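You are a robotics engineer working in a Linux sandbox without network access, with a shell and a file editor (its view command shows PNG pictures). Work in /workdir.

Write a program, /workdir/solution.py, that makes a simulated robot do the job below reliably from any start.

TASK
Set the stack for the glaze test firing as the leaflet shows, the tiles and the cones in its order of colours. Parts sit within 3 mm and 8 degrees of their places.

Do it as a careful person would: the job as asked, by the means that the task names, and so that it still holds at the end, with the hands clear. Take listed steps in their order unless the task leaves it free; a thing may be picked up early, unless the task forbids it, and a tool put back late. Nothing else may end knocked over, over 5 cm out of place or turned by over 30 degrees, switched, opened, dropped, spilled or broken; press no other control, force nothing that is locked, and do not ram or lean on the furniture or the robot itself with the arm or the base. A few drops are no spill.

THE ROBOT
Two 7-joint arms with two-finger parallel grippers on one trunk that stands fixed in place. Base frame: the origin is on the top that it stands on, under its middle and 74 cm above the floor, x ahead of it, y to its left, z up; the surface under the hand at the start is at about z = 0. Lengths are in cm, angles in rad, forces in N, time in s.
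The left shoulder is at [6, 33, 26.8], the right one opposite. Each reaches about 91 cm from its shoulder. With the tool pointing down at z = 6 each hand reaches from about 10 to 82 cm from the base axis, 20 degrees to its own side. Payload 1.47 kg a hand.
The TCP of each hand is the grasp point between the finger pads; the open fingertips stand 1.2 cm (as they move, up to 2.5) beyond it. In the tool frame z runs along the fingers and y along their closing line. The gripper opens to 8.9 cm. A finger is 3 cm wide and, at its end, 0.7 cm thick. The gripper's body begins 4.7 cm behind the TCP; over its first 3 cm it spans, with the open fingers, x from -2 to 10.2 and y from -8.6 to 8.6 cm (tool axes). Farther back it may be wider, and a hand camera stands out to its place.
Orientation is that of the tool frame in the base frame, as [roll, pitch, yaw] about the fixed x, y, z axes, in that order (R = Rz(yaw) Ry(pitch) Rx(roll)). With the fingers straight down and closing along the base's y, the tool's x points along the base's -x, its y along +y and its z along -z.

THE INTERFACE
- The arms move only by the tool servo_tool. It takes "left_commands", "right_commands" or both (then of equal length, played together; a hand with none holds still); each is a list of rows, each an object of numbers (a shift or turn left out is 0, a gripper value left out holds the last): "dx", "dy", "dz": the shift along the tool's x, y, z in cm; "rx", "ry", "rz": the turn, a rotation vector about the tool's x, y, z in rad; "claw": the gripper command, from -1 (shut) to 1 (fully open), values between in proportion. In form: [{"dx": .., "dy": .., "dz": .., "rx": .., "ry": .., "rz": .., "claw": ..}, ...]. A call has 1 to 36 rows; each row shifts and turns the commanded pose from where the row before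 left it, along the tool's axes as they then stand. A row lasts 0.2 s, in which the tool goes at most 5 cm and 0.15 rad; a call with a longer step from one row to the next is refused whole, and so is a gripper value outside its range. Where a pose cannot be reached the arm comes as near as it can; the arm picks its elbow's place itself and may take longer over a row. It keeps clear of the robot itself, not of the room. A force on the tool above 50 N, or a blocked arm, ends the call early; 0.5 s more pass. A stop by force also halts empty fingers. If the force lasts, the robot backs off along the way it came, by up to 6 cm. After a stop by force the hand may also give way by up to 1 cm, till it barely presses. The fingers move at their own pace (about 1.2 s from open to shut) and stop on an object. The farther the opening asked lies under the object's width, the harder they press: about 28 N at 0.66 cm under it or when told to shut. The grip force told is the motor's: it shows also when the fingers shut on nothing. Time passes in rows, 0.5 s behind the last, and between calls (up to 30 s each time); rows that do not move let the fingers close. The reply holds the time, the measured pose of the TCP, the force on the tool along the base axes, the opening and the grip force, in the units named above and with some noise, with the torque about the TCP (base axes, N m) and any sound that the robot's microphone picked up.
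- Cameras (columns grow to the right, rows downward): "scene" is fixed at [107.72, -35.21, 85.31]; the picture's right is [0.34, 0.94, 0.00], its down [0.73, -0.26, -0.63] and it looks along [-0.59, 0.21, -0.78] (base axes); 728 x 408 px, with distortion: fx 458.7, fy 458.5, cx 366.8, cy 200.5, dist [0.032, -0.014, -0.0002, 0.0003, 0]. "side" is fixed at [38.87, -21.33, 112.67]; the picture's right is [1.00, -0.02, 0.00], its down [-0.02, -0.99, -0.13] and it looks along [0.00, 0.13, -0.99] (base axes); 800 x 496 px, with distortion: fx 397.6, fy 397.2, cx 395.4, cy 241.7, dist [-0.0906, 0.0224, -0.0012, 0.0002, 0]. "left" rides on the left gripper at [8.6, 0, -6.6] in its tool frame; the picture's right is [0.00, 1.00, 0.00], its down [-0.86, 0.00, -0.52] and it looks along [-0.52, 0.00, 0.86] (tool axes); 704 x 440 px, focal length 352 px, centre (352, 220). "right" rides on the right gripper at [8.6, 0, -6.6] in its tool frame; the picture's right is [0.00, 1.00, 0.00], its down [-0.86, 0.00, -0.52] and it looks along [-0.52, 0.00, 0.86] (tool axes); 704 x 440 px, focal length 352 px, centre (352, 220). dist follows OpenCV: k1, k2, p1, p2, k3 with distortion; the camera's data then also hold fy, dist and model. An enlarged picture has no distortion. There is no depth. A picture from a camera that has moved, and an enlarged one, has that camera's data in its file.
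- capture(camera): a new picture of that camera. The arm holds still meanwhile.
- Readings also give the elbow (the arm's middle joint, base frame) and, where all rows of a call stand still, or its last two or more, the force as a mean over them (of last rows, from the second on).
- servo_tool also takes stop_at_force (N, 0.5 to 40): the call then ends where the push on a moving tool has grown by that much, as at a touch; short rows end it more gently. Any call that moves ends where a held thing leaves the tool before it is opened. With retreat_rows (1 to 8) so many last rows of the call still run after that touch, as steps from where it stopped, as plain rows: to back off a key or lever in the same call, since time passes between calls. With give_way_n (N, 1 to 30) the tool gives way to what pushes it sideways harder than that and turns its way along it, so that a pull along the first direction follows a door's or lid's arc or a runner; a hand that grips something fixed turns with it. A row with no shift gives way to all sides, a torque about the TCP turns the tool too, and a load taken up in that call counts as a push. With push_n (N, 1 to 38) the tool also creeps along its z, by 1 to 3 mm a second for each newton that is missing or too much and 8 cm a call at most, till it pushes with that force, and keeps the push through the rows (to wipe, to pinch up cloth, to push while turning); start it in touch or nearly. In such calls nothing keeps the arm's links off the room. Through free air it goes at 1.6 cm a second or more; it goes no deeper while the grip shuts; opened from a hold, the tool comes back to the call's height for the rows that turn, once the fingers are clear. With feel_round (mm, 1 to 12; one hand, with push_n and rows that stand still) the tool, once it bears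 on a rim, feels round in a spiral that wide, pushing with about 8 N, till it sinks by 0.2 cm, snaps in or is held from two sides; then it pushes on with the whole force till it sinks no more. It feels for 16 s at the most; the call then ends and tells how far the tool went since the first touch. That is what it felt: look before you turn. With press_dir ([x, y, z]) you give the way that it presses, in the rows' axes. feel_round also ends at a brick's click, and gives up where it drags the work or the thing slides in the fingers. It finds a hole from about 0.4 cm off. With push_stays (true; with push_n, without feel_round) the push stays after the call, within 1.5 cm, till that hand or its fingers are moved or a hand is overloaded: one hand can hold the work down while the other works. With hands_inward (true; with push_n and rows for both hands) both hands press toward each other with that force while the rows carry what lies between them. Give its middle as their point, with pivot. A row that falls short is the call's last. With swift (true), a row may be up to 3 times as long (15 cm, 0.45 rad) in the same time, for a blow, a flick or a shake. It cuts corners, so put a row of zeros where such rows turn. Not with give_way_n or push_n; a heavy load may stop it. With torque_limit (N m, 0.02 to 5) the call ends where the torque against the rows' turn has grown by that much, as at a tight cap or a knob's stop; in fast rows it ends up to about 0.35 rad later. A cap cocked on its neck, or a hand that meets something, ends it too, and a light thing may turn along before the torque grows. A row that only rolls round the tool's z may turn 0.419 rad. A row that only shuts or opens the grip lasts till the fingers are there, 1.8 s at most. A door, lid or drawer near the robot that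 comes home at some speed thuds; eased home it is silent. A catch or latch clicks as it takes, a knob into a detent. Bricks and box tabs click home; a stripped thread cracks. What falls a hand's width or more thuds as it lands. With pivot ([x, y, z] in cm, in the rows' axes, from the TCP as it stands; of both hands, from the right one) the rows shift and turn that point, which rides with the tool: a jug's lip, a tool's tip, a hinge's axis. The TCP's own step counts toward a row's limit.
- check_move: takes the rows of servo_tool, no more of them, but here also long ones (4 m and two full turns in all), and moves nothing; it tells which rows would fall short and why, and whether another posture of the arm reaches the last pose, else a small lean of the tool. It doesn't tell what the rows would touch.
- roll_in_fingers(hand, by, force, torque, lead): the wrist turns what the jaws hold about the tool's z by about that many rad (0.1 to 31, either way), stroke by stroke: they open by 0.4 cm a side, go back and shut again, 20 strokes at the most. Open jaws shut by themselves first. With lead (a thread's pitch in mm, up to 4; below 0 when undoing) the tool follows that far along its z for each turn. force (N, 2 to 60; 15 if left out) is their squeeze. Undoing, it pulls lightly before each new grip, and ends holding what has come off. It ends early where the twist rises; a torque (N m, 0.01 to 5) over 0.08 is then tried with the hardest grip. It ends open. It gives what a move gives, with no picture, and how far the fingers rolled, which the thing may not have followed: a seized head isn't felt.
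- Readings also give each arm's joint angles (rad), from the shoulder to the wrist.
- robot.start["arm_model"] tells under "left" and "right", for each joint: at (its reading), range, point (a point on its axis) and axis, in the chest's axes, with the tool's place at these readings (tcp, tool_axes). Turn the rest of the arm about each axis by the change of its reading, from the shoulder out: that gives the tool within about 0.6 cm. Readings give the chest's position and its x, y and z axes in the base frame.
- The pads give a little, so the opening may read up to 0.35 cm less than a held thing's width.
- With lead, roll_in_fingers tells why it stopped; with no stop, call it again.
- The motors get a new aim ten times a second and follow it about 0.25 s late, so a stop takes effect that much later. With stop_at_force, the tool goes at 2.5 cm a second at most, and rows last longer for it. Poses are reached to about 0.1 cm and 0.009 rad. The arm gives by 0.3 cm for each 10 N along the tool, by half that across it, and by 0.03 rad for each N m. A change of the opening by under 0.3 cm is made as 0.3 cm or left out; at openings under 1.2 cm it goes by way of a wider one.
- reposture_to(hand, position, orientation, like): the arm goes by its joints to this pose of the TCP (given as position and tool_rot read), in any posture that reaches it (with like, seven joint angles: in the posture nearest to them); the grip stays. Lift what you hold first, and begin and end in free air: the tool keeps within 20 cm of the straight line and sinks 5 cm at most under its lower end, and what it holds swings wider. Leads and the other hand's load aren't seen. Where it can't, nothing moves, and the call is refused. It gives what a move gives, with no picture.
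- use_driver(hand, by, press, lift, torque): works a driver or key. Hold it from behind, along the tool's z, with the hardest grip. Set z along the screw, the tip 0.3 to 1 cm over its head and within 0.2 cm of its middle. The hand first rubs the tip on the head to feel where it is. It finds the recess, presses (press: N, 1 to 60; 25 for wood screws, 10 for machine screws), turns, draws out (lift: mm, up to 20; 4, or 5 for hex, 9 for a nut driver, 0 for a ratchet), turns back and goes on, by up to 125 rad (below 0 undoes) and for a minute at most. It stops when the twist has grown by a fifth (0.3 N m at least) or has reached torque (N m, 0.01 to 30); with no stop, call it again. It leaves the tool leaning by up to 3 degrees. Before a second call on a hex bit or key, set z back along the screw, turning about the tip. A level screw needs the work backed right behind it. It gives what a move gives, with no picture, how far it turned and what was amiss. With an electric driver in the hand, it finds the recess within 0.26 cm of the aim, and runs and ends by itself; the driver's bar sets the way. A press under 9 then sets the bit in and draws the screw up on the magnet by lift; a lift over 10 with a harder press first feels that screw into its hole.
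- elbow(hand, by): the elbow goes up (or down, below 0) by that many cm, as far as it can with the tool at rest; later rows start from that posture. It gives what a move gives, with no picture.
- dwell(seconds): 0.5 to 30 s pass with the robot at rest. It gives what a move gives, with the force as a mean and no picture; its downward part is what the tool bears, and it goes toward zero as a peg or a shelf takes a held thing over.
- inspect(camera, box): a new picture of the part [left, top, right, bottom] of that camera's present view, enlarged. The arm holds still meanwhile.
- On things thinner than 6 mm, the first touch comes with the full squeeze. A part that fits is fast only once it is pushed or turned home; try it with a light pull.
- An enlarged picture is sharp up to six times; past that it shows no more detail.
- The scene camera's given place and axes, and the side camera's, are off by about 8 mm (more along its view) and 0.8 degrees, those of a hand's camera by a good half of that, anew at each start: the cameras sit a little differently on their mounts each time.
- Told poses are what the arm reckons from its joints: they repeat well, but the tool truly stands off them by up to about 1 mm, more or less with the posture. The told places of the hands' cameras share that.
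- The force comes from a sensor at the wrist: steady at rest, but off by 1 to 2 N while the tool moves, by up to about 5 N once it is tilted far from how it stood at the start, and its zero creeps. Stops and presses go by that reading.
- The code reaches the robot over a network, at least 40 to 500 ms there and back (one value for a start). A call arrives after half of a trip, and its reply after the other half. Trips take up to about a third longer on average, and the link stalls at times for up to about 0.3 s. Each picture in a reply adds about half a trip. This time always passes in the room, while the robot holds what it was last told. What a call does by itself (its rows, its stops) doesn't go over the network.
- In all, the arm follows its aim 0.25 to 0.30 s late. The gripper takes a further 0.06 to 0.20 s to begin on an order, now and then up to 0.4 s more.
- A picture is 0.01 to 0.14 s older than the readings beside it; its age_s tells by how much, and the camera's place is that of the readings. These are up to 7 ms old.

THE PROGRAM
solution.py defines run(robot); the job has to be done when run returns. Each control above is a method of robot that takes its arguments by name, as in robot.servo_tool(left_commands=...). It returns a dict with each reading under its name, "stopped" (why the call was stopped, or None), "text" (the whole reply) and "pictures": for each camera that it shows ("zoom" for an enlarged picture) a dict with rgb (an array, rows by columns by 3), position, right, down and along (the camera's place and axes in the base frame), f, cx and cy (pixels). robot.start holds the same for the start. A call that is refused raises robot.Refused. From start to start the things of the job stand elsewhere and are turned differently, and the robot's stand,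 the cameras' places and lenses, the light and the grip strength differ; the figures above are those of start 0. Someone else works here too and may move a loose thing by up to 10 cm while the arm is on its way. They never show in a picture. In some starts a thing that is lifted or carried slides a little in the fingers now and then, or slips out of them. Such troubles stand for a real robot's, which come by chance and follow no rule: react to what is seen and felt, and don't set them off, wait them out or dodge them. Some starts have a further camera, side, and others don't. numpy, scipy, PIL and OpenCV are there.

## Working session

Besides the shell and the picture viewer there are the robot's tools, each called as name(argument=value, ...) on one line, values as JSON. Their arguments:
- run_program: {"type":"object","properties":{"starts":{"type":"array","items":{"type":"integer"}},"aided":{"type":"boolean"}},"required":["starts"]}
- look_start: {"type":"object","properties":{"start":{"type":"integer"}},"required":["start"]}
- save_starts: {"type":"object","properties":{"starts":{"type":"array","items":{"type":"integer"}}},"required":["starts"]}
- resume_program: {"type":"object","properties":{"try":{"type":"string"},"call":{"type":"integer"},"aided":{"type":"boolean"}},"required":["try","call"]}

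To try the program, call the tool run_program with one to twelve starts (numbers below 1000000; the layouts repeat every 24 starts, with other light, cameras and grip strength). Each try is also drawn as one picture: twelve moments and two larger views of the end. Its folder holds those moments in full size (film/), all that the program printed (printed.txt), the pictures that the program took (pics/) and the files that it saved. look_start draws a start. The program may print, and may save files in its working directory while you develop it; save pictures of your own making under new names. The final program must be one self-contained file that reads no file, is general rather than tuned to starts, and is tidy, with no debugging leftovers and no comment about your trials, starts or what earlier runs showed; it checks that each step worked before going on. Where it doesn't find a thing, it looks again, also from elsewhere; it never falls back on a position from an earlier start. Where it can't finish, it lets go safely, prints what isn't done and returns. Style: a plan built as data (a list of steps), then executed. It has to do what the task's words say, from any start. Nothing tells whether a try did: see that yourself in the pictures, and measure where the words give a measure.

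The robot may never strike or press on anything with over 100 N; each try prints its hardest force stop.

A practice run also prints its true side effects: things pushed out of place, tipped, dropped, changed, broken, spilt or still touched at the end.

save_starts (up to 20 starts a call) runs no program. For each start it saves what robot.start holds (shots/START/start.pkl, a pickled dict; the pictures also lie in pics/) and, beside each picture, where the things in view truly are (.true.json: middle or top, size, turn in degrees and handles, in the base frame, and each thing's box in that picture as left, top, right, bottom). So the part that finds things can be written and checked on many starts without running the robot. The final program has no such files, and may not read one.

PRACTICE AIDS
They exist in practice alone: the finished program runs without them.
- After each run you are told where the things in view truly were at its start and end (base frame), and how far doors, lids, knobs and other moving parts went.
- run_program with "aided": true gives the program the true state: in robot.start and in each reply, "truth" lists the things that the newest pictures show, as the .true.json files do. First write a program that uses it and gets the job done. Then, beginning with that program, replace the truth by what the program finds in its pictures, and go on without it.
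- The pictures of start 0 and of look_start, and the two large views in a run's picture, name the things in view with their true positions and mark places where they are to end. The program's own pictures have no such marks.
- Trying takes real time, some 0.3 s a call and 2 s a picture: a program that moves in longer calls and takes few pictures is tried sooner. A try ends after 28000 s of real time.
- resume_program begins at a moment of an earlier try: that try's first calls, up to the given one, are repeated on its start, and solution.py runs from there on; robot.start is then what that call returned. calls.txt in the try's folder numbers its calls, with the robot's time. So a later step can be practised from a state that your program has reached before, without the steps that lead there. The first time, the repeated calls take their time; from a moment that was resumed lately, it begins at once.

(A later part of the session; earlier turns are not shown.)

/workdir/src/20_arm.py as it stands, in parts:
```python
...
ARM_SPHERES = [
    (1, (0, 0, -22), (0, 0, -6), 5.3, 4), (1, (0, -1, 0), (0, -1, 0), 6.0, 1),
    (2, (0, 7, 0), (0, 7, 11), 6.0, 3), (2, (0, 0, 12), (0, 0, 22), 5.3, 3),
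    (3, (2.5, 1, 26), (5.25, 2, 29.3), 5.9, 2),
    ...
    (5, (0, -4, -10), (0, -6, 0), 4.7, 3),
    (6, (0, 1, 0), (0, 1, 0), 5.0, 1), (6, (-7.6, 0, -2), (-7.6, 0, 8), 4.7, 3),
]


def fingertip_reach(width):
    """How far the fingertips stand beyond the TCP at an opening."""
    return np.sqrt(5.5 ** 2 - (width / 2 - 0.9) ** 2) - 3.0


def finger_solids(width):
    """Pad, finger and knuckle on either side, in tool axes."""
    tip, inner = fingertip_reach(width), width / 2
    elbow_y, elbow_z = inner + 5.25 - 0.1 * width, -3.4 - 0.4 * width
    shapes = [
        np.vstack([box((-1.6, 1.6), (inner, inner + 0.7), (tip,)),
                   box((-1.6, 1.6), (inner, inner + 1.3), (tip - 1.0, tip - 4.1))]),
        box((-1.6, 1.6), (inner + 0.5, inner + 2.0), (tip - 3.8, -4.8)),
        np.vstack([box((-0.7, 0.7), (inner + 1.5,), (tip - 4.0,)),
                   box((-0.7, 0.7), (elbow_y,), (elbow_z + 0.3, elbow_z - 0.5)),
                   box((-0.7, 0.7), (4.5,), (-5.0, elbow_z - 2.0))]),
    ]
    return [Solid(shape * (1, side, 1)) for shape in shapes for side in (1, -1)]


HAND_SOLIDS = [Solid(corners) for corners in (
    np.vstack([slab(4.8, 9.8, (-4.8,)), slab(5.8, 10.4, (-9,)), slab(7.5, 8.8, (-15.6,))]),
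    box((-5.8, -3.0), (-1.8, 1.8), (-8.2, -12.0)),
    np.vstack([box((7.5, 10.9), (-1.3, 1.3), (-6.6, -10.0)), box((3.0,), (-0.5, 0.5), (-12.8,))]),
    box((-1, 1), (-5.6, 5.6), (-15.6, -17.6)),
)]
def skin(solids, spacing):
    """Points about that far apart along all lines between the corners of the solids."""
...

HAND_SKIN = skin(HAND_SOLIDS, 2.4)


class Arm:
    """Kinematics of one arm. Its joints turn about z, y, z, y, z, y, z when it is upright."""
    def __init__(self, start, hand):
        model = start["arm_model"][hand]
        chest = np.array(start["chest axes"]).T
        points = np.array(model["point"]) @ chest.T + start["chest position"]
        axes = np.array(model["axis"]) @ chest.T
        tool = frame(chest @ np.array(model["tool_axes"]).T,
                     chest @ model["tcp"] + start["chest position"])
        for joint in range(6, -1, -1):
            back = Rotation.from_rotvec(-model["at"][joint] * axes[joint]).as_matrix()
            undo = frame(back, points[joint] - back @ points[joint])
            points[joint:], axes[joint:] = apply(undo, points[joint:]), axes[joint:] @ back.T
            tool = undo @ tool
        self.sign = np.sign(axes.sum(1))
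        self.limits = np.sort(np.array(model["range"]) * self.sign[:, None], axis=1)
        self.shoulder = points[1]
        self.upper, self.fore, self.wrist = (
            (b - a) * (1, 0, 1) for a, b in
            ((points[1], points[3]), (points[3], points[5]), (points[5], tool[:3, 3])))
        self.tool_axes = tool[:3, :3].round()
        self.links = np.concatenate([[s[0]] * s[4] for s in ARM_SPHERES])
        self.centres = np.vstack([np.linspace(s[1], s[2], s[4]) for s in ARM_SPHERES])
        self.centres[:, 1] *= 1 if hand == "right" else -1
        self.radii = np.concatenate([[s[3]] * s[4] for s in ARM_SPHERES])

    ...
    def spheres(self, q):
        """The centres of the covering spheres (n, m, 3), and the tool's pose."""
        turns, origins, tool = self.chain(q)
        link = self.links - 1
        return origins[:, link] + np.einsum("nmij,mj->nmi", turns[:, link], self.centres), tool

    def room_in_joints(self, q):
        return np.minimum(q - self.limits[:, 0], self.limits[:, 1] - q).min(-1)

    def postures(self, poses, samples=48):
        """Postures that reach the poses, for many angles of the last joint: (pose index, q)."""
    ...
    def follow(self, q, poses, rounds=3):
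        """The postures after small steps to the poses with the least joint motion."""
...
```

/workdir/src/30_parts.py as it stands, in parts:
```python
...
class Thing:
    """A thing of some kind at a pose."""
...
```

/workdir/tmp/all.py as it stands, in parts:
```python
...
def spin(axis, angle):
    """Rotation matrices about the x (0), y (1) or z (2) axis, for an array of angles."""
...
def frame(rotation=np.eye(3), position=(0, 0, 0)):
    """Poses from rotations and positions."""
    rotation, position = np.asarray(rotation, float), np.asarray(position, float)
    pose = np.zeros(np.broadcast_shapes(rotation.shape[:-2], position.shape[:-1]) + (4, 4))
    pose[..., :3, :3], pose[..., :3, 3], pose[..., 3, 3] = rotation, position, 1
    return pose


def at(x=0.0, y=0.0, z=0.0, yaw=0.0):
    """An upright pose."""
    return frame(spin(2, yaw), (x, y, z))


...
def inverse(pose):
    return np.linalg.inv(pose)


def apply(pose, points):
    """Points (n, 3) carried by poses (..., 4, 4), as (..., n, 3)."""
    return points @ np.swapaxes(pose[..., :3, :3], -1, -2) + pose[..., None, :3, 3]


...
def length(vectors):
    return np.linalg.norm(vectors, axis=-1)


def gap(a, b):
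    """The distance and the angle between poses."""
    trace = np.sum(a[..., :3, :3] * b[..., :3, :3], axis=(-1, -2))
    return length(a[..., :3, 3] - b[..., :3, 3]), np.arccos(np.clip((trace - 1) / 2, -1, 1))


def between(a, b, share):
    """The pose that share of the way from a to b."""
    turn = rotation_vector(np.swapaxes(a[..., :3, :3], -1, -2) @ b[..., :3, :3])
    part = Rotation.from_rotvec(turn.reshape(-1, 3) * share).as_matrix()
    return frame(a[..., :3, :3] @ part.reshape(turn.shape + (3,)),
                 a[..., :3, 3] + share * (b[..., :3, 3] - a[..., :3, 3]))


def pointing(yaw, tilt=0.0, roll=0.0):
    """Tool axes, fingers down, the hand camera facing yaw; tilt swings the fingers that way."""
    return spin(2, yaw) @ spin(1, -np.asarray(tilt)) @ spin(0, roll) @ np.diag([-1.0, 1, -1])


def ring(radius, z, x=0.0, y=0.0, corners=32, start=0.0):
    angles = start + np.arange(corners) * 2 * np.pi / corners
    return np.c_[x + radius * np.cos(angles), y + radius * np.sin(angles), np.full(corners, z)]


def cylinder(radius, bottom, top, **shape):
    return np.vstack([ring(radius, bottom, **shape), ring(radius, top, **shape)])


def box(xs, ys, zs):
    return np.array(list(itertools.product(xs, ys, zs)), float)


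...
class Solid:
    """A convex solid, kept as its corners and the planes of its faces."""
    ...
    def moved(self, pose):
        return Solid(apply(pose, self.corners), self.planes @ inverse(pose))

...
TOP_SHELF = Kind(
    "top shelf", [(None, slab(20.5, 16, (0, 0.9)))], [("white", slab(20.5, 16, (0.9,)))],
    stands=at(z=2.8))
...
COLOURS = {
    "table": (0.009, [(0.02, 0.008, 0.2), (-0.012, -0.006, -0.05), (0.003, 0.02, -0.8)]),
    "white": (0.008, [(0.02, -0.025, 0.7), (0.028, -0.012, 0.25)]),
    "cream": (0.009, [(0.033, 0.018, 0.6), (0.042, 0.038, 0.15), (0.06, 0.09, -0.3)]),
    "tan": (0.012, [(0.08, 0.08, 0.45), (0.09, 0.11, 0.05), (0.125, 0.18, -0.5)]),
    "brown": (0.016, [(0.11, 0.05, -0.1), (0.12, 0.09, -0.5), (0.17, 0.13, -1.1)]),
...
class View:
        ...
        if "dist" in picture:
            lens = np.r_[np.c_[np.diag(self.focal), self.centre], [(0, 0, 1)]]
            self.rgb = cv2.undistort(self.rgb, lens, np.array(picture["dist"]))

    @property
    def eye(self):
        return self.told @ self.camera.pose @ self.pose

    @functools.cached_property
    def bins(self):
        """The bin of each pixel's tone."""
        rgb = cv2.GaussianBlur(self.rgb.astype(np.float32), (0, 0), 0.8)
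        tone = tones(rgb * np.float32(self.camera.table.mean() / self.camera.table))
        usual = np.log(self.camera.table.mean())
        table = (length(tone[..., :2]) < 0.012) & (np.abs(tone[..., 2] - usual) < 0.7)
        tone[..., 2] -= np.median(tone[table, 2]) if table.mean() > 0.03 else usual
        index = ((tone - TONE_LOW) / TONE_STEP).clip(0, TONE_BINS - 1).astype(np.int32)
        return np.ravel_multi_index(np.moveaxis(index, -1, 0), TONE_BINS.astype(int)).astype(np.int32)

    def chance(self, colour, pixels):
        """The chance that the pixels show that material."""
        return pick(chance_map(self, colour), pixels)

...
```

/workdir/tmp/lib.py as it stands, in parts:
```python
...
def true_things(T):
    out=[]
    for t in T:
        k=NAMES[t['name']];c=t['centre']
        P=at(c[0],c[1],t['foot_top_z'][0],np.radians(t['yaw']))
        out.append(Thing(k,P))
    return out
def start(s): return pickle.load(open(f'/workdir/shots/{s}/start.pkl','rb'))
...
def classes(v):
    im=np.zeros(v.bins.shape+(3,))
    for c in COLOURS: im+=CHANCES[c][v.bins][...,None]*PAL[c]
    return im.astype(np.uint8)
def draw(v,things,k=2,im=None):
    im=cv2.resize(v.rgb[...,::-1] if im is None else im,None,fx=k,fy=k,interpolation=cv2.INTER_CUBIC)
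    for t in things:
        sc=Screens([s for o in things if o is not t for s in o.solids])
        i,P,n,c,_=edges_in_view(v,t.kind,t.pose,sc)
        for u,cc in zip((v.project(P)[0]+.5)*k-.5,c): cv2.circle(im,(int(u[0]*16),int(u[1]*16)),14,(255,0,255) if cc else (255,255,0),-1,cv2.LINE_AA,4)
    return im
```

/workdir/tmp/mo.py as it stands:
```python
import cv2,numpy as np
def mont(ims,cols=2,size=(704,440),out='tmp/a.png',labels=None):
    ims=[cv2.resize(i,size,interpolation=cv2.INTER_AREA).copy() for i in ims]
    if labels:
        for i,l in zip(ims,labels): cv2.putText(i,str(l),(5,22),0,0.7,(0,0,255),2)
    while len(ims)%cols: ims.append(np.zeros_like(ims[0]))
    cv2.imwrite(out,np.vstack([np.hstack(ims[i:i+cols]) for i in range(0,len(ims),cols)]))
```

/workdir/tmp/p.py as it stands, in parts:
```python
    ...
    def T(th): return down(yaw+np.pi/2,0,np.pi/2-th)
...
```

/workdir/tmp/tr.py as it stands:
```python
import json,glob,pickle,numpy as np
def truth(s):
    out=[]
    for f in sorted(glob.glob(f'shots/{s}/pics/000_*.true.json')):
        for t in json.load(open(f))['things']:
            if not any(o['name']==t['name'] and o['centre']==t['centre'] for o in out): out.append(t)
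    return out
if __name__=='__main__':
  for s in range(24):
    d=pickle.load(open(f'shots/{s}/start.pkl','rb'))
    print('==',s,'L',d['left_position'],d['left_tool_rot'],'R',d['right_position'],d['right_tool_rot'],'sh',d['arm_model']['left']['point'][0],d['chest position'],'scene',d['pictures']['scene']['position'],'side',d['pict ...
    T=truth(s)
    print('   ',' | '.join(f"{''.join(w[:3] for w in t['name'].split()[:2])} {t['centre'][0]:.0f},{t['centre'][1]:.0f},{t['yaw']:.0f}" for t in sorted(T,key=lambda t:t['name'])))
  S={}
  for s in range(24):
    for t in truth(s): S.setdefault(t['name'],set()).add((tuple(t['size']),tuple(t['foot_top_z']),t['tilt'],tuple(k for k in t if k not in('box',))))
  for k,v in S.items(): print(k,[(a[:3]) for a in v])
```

View /workdir/tmp/a.png

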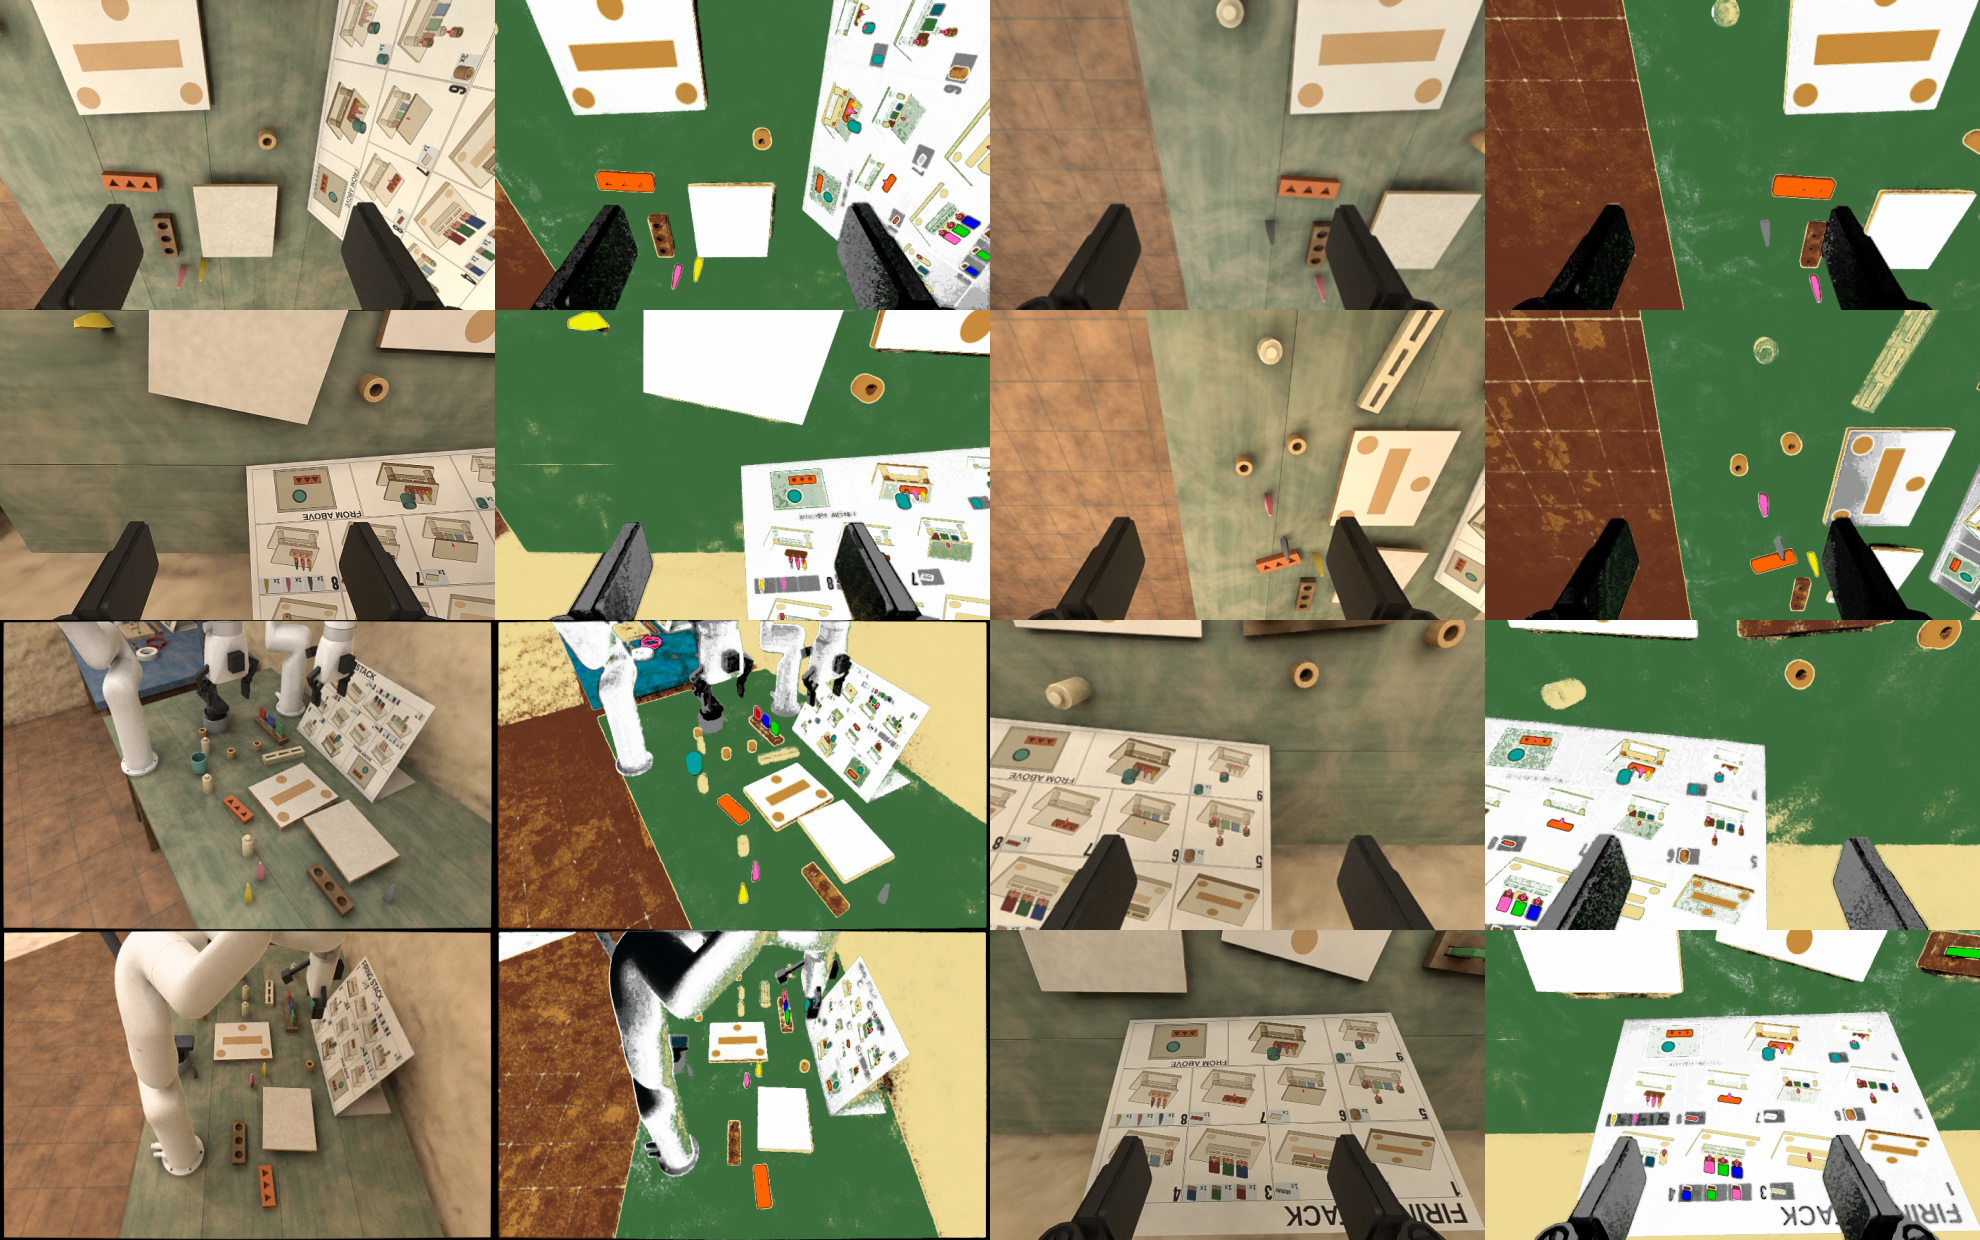

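```bash
cd /workdir
python - <<'E'
s=open('src/20_arm.py').read()
s=s.replace("    (1, (0, 0, -22), (0, 0, -6), 5.3, 4), (1, (0, -1, 0), (0, -1, 0), 6.0, 1),\n","")
s=s.replace("""(-7.6, 0, 8), 4.7, 3),
]""","""(-7.6, 0, 8), 4.7, 3),
    (7, (0, 0, -12.5), (0, 0, -7), 5.5, 2), (7, (-6, 0, -10.5), (-9.2, 0, -8.3), 2.4, 2),
    (7, (0, -4.5, -4.5), (0, 4.5, -4.5), 3.2, 2), (7, (0, -1.5, 0), (0, 1.5, 0), 3.0, 2),
]
HAND_CAMERA = frame(spin(1, -0.543) @ spin(2, np.pi / 2), (8.6, 0, -6.6))""")
s=s.replace("def finger_solids(width):","@functools.cache\ndef finger_solids(width):")
s=s.replace("""HAND_SKIN = skin(HAND_SOLIDS, 2.4)
""",'''@functools.cache
def hand_skin(width):
    """Points that cover the gripper, and the room that each should have beyond a finger's."""
    fingers = finger_solids(width)
    parts = skin(fingers[:2], 1.0), skin(fingers[2:], 1.5), skin(HAND_SOLIDS, 2.4)
    return np.vstack(parts), np.repeat([0, 0.2, 0.4], [len(part) for part in parts])
''')
s=s.replace("""        self.shoulder = points[1]
""","""        self.shoulder = points[1]
        foot = dict(x=self.shoulder[0], y=self.shoulder[1], corners=12)
        self.column = [Solid(cylinder(5.4, 0, 32.5, **foot)), Solid(cylinder(6.6, 0, 1.5, **foot)),
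                       Solid(box((-10, 0), (-3, 3), (0, 5)) + self.shoulder * (1, 1, 0))]
""")
open('src/20_arm.py','w').write(s)
E
cat > src/50_space.py <<'E'
# ------------------------------------------------------------------------ room to move in

TRAVEL_ROOM = 2.0       # kept around the hand and its load on free moves
TIGHT_ROOM = 0.15       # kept around the fingers beside a part
ARM_ROOM = 1.2          # kept around the arm's links on top of either
FAR = 5.0               # more room than this does not matter

# The camera mast between the arms, and the space behind the robot's table.
MAST = [Solid(corners) for corners in (
    cylinder(5.1, 0, 4.2, corners=12), cylinder(3.8, 4, 7.2, corners=12),
    box((-11, 7.7), (-3, 3), (6.8, 9.7)),
    np.vstack([ring(2.3, 9, x=-1, corners=8), ring(2.3, 70, x=-15.6, corners=8)]),
    box((-24, 8), (-10, 10), (62, 100)))]
BEHIND = Solid(box((-100, -28), (-100, 100), (-1, 32)))


def wall_solids(wall):
    """The wall and the shelf on it, from the pose of the table's back edge (x into the wall)."""
    return [Solid(box(xs, (-200, 200), zs)).moved(wall)
            for xs, zs in (((1, 100), (-10, 200)), ((-21, 100), (71, 200)))]


def nearest(solids, points, reach):
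    """Each point's distance from the solids, up to that reach."""
    distance = np.full(len(points), float(reach))
    order = np.argsort(points[:, 2])
    x, y, z = points[order].T
    for solid in solids:
        low, high = solid.low - reach, solid.high + reach
        a, b = np.searchsorted(z, (low[2], high[2]))
        near = order[a:b][(x[a:b] > low[0]) & (x[a:b] < high[0])
                          & (y[a:b] > low[1]) & (y[a:b] < high[1])]
        if len(near):
            distance[near] = np.minimum(distance[near], solid.distance(points[near]))
    return distance


class Space:
    """The room that an arm has among solids, above a floor and beside the other arm's spheres.

    load is what the hand holds, as a thing in the tool's axes.
    """

    def __init__(self, arm, solids, spheres, width, load=None, floor=0.0):
        self.arm, self.solids, self.spheres, self.floor, self.load = arm, solids, spheres, floor, load
        self.points, self.extra = hand_skin(round(width, 1))
        self.bulk = HAND_SOLIDS[:3]
        if load:
            more = skin(load.solids, max(1.2, load.kind.radius / 6))
            self.points, self.extra = np.vstack([self.points, more]), np.r_[self.extra, 0 * more[:, 0]]
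            self.bulk = self.bulk + load.solids
        self.peaks = np.vstack([s.corners[::len(s.corners) // 9 + 1] for s in solids])

    def hand_room(self, tools):
        points = apply(tools, self.points)
        room = nearest(self.solids + self.arm.column, points.reshape(-1, 3), TRAVEL_ROOM + 1)
        room = np.minimum(room.reshape(points.shape[:2]), points[..., 2] - self.floor) - self.extra
        pose, peak = np.nonzero(length(self.peaks - tools[:, None, :3, 3]) < 25)
        local = np.einsum("nji,nj->ni", tools[pose, :3, :3], self.peaks[peak] - tools[pose, :3, 3])
        room = room.min(1)
        np.minimum.at(room, pose, nearest(self.bulk, local, TRAVEL_ROOM + 1))
        return room

    def arm_room(self, q):
        centres, tools = self.arm.spheres(q)
        links, radii = self.arm.links, self.arm.radii
        outer = centres[:, links < 7]
        room = nearest(self.solids, outer.reshape(-1, 3), FAR + 7).reshape(outer.shape[:2])
        room = np.minimum(room, outer[..., 2] - self.floor * (links[links < 7] > 4))
        room = (room - radii[links < 7]).min(1)
        outer = centres[:, (links > 4) & (links < 7)]
        column = self.arm.column[0].distance(outer.reshape(-1, 3)).reshape(outer.shape[:2])
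        room = np.minimum(room, column.min(1) - 5)
        if self.load:
            corners = apply(tools @ self.load.pose, self.load.kind.corners[:8])
            centres = np.concatenate([centres, corners], 1)
            links, radii = np.r_[links, [7] * 8], np.r_[radii, [1] * 8]
        for these, (those, sizes) in (
                (links > 0, self.spheres),
                (links > 5, (centres[:, links < 4], radii[links < 4] - 1)),
                (links > 6, (centres[:, links == 4], radii[links == 4] - 1))):
            apart = length(centres[:, these, None] - those[..., None, :, :])
            room = np.minimum(room, (apart - radii[these, None] - sizes).min((1, 2)))
        return room - ARM_ROOM

    def room(self, q):
        room = self.arm_room(q)
        free = room > -2
        if free.any():
            room[free] = np.minimum(room[free], self.hand_room(self.arm.tool(q[free])))
        return room

    def lean(self, tools):
        """How far a shelf in the hand leans; any other load may lean as it likes."""
        if not self.load or self.load.kind is not TOP_SHELF:
            return np.zeros(len(tools))
        return np.arccos((tools @ self.load.pose)[:, 2, 2].clip(-1, 1))

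    def passable(self, starts, ends):
        """Which of these straight moves of the joints are clear and keep to the arm's rules."""
        first, last = self.arm.tool(starts)[:, :3, 3], self.arm.tool(ends)[:, :3, 3]
        needed = np.minimum(self.room(starts), self.room(ends)).clip(max=TRAVEL_ROOM + 0.2) - 0.3
        sweep = np.abs(ends - starts) @ (40, 40, 30, 30, 15, 15, 8)
        good = np.ones(len(starts), bool)
        for parts in 2 ** np.arange(1, 8):
            index = np.repeat(np.flatnonzero(good & (sweep / parts > 1.5)), parts // 2)
            if not len(index):
                break
            share = np.resize(np.arange(1, parts, 2) / parts, len(index))[:, None]
            q = starts[index] + share * (ends - starts)[index]
            tools, a, b = self.arm.tool(q), first[index], last[index]
            tcp = tools[:, :3, 3]
            along = np.sum((tcp - a) * (b - a), axis=1) / (length(b - a) ** 2 + 1e-6)
            fine = ((length(tcp - a - along.clip(0, 1)[:, None] * (b - a)) < 16)
                    & (tcp[:, 2] > np.minimum(a[:, 2], b[:, 2]) - 3.5) & (self.lean(tools) < 0.14))
            good[index[~fine]] = False
            index, q = index[good[index]], q[good[index]]
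            if len(index):
                good[index[self.room(q) < needed[index]]] = False
        return good

    def raised(self, q, height):
        tools = self.arm.tool(q)
        for share in (0.25, 0.5, 0.75, 1):
            q = self.arm.follow(q, at(z=height * share) @ tools, 1)
        return q

    def waypoints(self, start, goal, spread, random):
        """Free postures scattered round the way between two postures."""
        ends = np.array([start, goal])
        high = [self.raised(ends, height) for height in (6, 12, 22)]
        share = random.uniform(0, 1, (90, 1)).round(1)
        q = high[1][0] + share * (high[1][1] - high[1][0]) + random.normal(0, spread, (90, 7))
        for _ in range(4 if self.load and self.load.kind is TOP_SHELF else 0):
            loads = self.arm.tool(q) @ self.load.pose
            level = frame(spin(2, np.arctan2(loads[:, 1, 0], loads[:, 0, 0])), loads[:, :3, 3])
            q = self.arm.follow(q, level @ inverse(self.load.pose), 2)
        q = np.vstack([*high, q])
        q = q[(self.arm.room_in_joints(q) > 0.12) & (self.lean(self.arm.tool(q)) < 0.05)]
        return q[self.room(q) > TRAVEL_ROOM + 0.4] if len(q) else q

    def route(self, start, goal, random, direct=True):
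        """Postures that lead from start to goal by clear moves, or None."""
        if direct and self.passable(start[None], goal[None])[0]:
            return [goal]
        trees = [[(0.0, [start])], [(0.0, [goal])]]
        tried = {(0, 0)}
        for spread in (0.15, 0.3, 0.45, 0.6, 0.8, 0.5, 1.0, 0.7, 1.2):
            samples = self.waypoints(start, goal, spread, random)
            for tree in trees if len(samples) else ():
                costs, tips = np.array([c for c, _ in tree]), np.array([p[-1] for _, p in tree])
                prices = travel_time(samples[:, None], tips)
                parents = (prices + 0.2 * costs).argmin(1)
                for n in np.flatnonzero(self.passable(tips[parents], samples)):
                    cost, path = tree[parents[n]]
                    tree.append((cost + prices[n, parents[n]], path + [samples[n]]))
            (out, a), (back, b) = ((np.array([c for c, _ in t]), np.array([p[-1] for _, p in t]))
                                   for t in trees)
            joins = travel_time(a[:, None], b)
            ranking = np.argsort(joins * 2 + out[:, None] + back, axis=None)
            pairs = (divmod(int(n), len(b)) for n in ranking)
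            pairs = list(itertools.islice((pair for pair in pairs if pair not in tried), 80))
            tried.update(pairs)
            i, j = np.reshape(pairs, (-1, 2)).T.astype(int)
            joined = self.passable(a[i], b[j]) if pairs else np.zeros(0, bool)
            if joined.any():
                best = np.where(joined, joins[i, j] + out[i] + back[j], np.inf).argmin()
                return self.shortened(trees[0][i[best]][1] + trees[1][j[best]][1][::-1], direct)
        return None

    def shortened(self, path, direct):
        """The path without its start and without the postures that can be left out."""
        path, kept, here = np.array(path), [], 0
        while here < len(path) - 1:
            clear = self.passable(np.tile(path[here], (len(path) - here - 1, 1)), path[here + 1:])
            clear[-1] &= direct or here > 0
            here += 1 + max(np.flatnonzero(clear), default=0)
            kept.append(path[here])
        return kept


def travel_time(a, b):
    """About how many seconds a move between postures takes."""
    change = np.abs(a - b)
    return 1.2 * change.any(-1) + 0.8 * change.max(-1) + 0.5 * change @ (1, 1, 0.8, 0.8, 0.5, 0.5, 0.1)


E
cat > src/55_grips.py <<'E'
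# ------------------------------------------------------------------- grips and approaches

PLAY = 1.4              # the jaws open this much wider than the part
STAND_OFF = 7.0         # a look from close by is taken this far back along the fingers
SHELF_BITE = 2.6        # the pads reach this far over a shelf's edge
SHELF_OPENING = 4.2

# tool is the tool's pose in the part's axes while the part is carried.
Grip = namedtuple("Grip", "tool width cost")
# A way of meeting a part at a pose. grip is the tool's pose in the part's axes; empty and
# loaded are the tool's poses from the part outward; the postures are those at their ends.
Station = namedtuple("Station", "cost grip empty loaded opening empty_posture loaded_posture")


def grips_of(kind):
    """The ways to hold a part, the plainest first."""
    grips = []
    if kind is TOP_SHELF:
        for yaw, half, cost in ((0, 10.25, 0), (np.pi / 2, 8, 2)):
            for roll in (np.pi / 2, -np.pi / 2):
                axes = pointing(yaw - roll, 0, roll)
                tcp = (0, 0, 0.45) - axes[:, 2] * (half - SHELF_BITE + fingertip_reach(0.9))
                grips.append(Grip(frame(axes, tcp), 0.9, cost))
    for hold, tilt in itertools.product(kind.holds, np.radians(np.arange(-60, 91, 15))):
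        for yaw in (0, np.pi) if kind.turns in (1, 3) else (0,):
            axes = pointing(yaw, tilt)
            pad = (-0.8 * np.sign(tilt), 0, fingertip_reach(hold.width) - (0.8 if tilt else 1.0))
            cost = (4 if tilt > 0 else -6) * tilt + 3 * tilt ** 2
            grips.append(Grip(frame(axes, hold.point - axes @ pad), hold.width, cost))
    return sorted(grips, key=lambda grip: grip.cost)


def symmetries(kind):
    count = kind.turns or 24
    return frame(spin(2, np.arange(count) * 2 * np.pi / count))


def rise_of(kind):
    """How far a part is lifted straight up, to be clear of where it sits."""
    return 2.5 if kind is not TOP_SHELF else 1.5


def ways(kind, pose, grip):
    """The tool's poses from a part outward, empty and loaded, and the opening to come with."""
    tool = pose @ grip.tool
    if kind is not TOP_SHELF:
        above = at(z=rise_of(kind)) @ tool
        way = [tool, above, above @ at(z=-STAND_OFF / 2), above @ at(z=-STAND_OFF)]
        return way, way, grip.width + PLAY
    if pose[2, 3] > 6:
        loaded = [at(z=z) @ tool for z in (0, rise_of(kind), 3.5, 6)]
        return [tool @ at(z=-z) for z in (0, 3, 6, 9)], loaded, grip.width + PLAY
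    return shelf_pickup(pose, grip)


def shelf_pickup(pose, grip):
    """The ways for a shelf that lies too low for a level hand.

    The tilted jaws wedge its edge, and flatten as they raise it about the far end of its rest.
    """
    inward = grip.tool[:3, 2]
    ahead = frame(np.c_[inward, np.cross((0, 0, 1), inward), (0, 0, 1)])
    axes, ahead = (inverse(ahead) @ grip.tool)[:3, :3], pose @ ahead
    edge, hinge = (-10.25, 4.7) if abs(inward[0]) > 0.7 else (-8, 5.1)

    def jaws(lift, wedge, width=None):
        """The shelf leans by lift, and the jaws by wedge against it."""
        shut = SHELF_BITE * np.sin(wedge) + 0.9 * np.cos(wedge)
        tilted = spin(1, wedge)
        tip = np.array([edge + SHELF_BITE, 0, 0])
        tcp = tip + tilted @ (-fingertip_reach(shut), 0, shut / 2)
        return ahead @ at(hinge) @ frame(spin(1, lift)) @ at(-hinge) @ frame(tilted @ axes, tcp)

    arc = [jaws(lift, wedge) for lift, wedge in np.radians(np.linspace((0, 40), (16, -2), 7))]
    level = at(z=11) @ pose @ grip.tool
    loaded = arc + [at(z=3) @ arc[-1], between(at(z=3) @ arc[-1], level, 0.5), level]
    back = at(*pose[:3, :3] @ inward * -4) @ arc[0]
    return [arc[0], back, back @ at(z=-3), back @ at(z=-7)], loaded, SHELF_OPENING


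def stations(kind, pose, grip, space_for):
    """The stations at which an arm can meet a part with that grip, the cheapest first.

    space_for(width, load) gives the arm's space, with the part at that pose if load is None.
    """
    grips = [grip._replace(tool=turn @ grip.tool) for turn in symmetries(kind)]
    empty, loaded, opening = map(np.array, zip(*(ways(kind, pose, g) for g in grips)))
    bare, full = space_for(opening[0], None), space_for(grip.width, Thing(kind, inverse(grip.tool)))
    arm, tight = bare.arm, kind is TOP_SHELF and pose[2, 3] < 6
    rooms = bare.hand_room(empty.reshape(-1, 4, 4)).reshape(empty.shape[:2])
    rooms[:, :2] += 0.3 * tight
    lifted = full.hand_room(loaded[:, -3:].reshape(-1, 4, 4)).reshape(-1, 3)
    hand_room = np.minimum(rooms.min(1), lifted.min(1))
    usable = np.flatnonzero((hand_room > TIGHT_ROOM) & (np.minimum(rooms[:, -1], lifted[:, -1]) > 1))
    index, q = arm.postures(empty[usable, 0], max(32, 200 // len(grips)))
    if not len(index):
        return []
    index, room = usable[index], bare.arm_room(q)
    index, q, room = index[room > 0], q[room > 0], room[room > 0]
    slack, ends, swing = arm.room_in_joints(q), [], 0
    for way, space in ((empty, bare), (loaded, full)):
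        end = q
        for n in range(1, way.shape[1] if len(q) else 0):
            end = arm.follow(end, way[index, n])
            missed = np.maximum(*gap(arm.tool(end), way[index, n])) > 0.02
            slack = np.minimum(slack, arm.room_in_joints(end) - missed)
            room = np.minimum(room, space.arm_room(end))
        ends.append(end)
        swing = swing + np.abs(end - q).max(1)
    cost = (grip.cost + 3 * swing + 25 * (0.4 - slack).clip(0) + 1.5 * (4 - room).clip(0)
            + 8 * (0.7 - hand_room[index]).clip(0))
    good = np.flatnonzero((slack > 0.1) & (room > 0))
    return [Station(cost[n], grips[index[n]], empty[index[n]], loaded[index[n]], opening[0],
                    ends[0][n], ends[1][n]) for n in good[np.argsort(cost[good])][:150]]


E
cat > tmp/t7.py <<'E'
from lib import *
st=start(0);a=Arm(st,'left');q=np.array(st['left_joint angles'])*a.sign;T=a.tool(q);print(a.tool_axes,a.limits.T)
print((T@HAND_CAMERA)[:3].T,{k:st['pictures']['left'][k] for k in('right','down','along','position')})
print(apply(inverse(T),a.spheres(q[None])[0][0][a.links==7]))
for g in grips_of(TOP_SHELF): print(g.tool[:3].round(2).tolist())
e,l,o=ways(TOP_SHELF,at(z=2.8),grips_of(TOP_SHELF)[0]);print([x[:3,2:].T.round(2).tolist() for x in l+e])
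E
python tmp/t7.py; sed -n '/def run/,$p' tmp/p.py
```

```text
[[-1. -0. -0.]
 [ 0. -1. -0.]
 [-0. -0.  1.]] [[-3.054 -2.025 -3.054 -0.052 -3.054 -1.658 -3.054]
 [ 3.054  2.059  3.054  3.159  3.054  3.107  3.054]]
[[ 0.002  1.    -0.001]
 [ 0.856 -0.001  0.516]
 [ 0.516 -0.002 -0.856]
 [28.758 11.541 40.83 ]] {'right': array([ 0.001,  1.   , -0.   ]), 'down': array([ 0.856, -0.001,  0.517]), 'along': array([ 0.517, -0.001, -0.856]), 'position': array([28.74, 11.53, 40.87])}
[[  0.    0.  -12.5]
 [ -0.    0.   -7. ]
 [  6.    0.  -10.5]
 [  9.2   0.   -8.3]
 [  0.   -4.5  -4.5]
 [  0.    4.5  -4.5]
 [  0.   -1.5   0. ]
 [  0.    1.5   0. ]]
[[-0.0, 0.0, 1.0, -10.13], [1.0, 0.0, 0.0, -0.0], [0.0, 1.0, -0.0, 0.45]]
[[-0.0, -0.0, 1.0, -10.13], [-1.0, 0.0, -0.0, 0.0], [0.0, -1.0, -0.0, 0.45]]
[[-1.0, 0.0, 0.0, 0.0], [0.0, 0.0, 1.0, -7.88], [0.0, 1.0, -0.0, 0.45]]
[[1.0, -0.0, 0.0, -0.0], [-0.0, -0.0, 1.0, -7.88], [0.0, -1.0, -0.0, 0.45]]
[[[0.77, 0.0, -0.64], [-8.8, -0.0, 5.31]], [[0.81, 0.0, -0.58], [-9.03, -0.0, 5.71]], [[0.85, 0.0, -0.52], [-9.22, -0.0, 6.08]], [[0.89, 0.0, -0.45], [-9.37, -0.0, 6.41]], [[0.92, 0.0, -0.39], [-9.47, -0.0, 6.7]], [[0.95, 0.0, -0.31], [-9.5, -0.0, 6.96]], [[0.97, 0.0, -0.24], [-9.48, -0.0, 7.2]], [[0.97, 0.0, -0.24], [-9.48, -0.0, 10.2]], [[0.99, 0.0, -0.12], [-9.8, -0.0, 12.22]], [[1.0, 0.0, -0.0], [-10.13, -0.0, 14.25]], [[0.77, 0.0, -0.64], [-8.8, -0.0, 5.31]], [[0.77, 0.0, -0.64], [-12.8, -0.0, 5.31]], [[0.77, 0.0, -0.64], [-15.1, -0.0, 7.23]], [[0.77, 0.0, -0.64], [-18.16, -0.0, 9.81]]]
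def run(robot):
    print('T0',time.time())
    b=Bot(robot); O={}
    if robot.start['left_position'][1]<20:
        for i in range(4): b.call('dwell',seconds=5)
        print('T1',time.time()); return
    b.move('left',[35,25,35.],down(0))
    b.go('right',[35,-20,30.],down(np.pi/2))
    for nm,R in (('a',down(np.pi/2)),('b',down(0))):
        b.move('right',[35,-20,30.],R)
        if nm=='a': b.look('left',[35,-20,38],45,-np.pi/2,1.57)
        for c in (1,0,-0.8):
            b.call('servo_tool',right_commands=[dict(claw=c)]); b.call('dwell',seconds=.5)
            O[nm+str(c)]=b.call('capture',camera='left')['pictures']['left']; O[nm+str(c)]['tool']=b.pose('right')+(b.s['right_width'],)
            if nm=='b' and c==1: break
    O['rest1']=b.look('left',[37,-27.3,2],30,-np.pi/2,1.45,13)
    b.go('left',[30,10,25.],down(-np.pi/2))
    O['rest2']=b.look('left',[37,-27.3,2],33,-np.pi/2+0.6,1.47,15)
    yaw=np.radians(-94); ax=np.array([np.cos(yaw),np.sin(yaw),0]); c=np.array([37,-27.3,0]); e=c+ax*10.25+[0,0,2.8]
    def T(th): return down(yaw+np.pi/2,0,np.pi/2-th)
    th=np.radians(40); R=T(th); w=4.2
    p=e+R[:,1]*(w/2-.3)*np.sign(R[2,1])+R[:,2]*0.4
    b.call('servo_tool',right_commands=[dict(claw=w/8.9*2-1)])
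    pre=p-R[:,2]*8; b.go('right',pre+[0,0,8],R,b.solve('right',pre+[0,0,8],R)); b.move('right',pre,R)
    def rep(n):
        b.call('dwell',seconds=.5); print(n,b.s['right_width'],b.s['right_finger_force'],b.s['right_contact_force'],b.s['right_wrist_torque'],b.s['right_position'])
        r=b.call('capture',camera='left'); O[n]=b.zoom('left',r['pictures']['left'],[37,-30,5],16)
        print([(t['centre'],t['yaw'],t['tilt']) for t in r['truth'] if 'top' in t['name']])
    rep('pre')
    b.move('right',p,R,step=1.5,stop_at_force=8); rep('in')
    b.call('servo_tool',right_commands=[dict(claw=-1)]); rep('shut')
    piv=c-ax*6.5+[0,0,2.8]; side=np.cross([0,0,1],ax); 
    for k in range(1,5):
        al=np.radians(4*k); t=th+(np.radians(14)-th)*k/4
        e2=piv+(ax*np.cos(al)+np.array([0,0,np.sin(al)]))*16.75; R=T(t); gap=(0.9+2.7*np.sin(max(t-al,0)))/np.cos(t-al)
        p=e2+R[:,1]*gap/2*np.sign(R[2,1])+R[:,2]*0.4
        b.move('right',p,R,step=.5)
        if k%2==0: rep('arc%d'%k)
    b.move('right',p+[0,0,6],R,step=1); rep('up')
    b.move('right',p+[0,0,6],T(0),step=1); rep('level')
    b.call('dwell',seconds=8); rep('later')
    pickle.dump(O,open('O.pkl','wb')); print('T1',time.time())
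```

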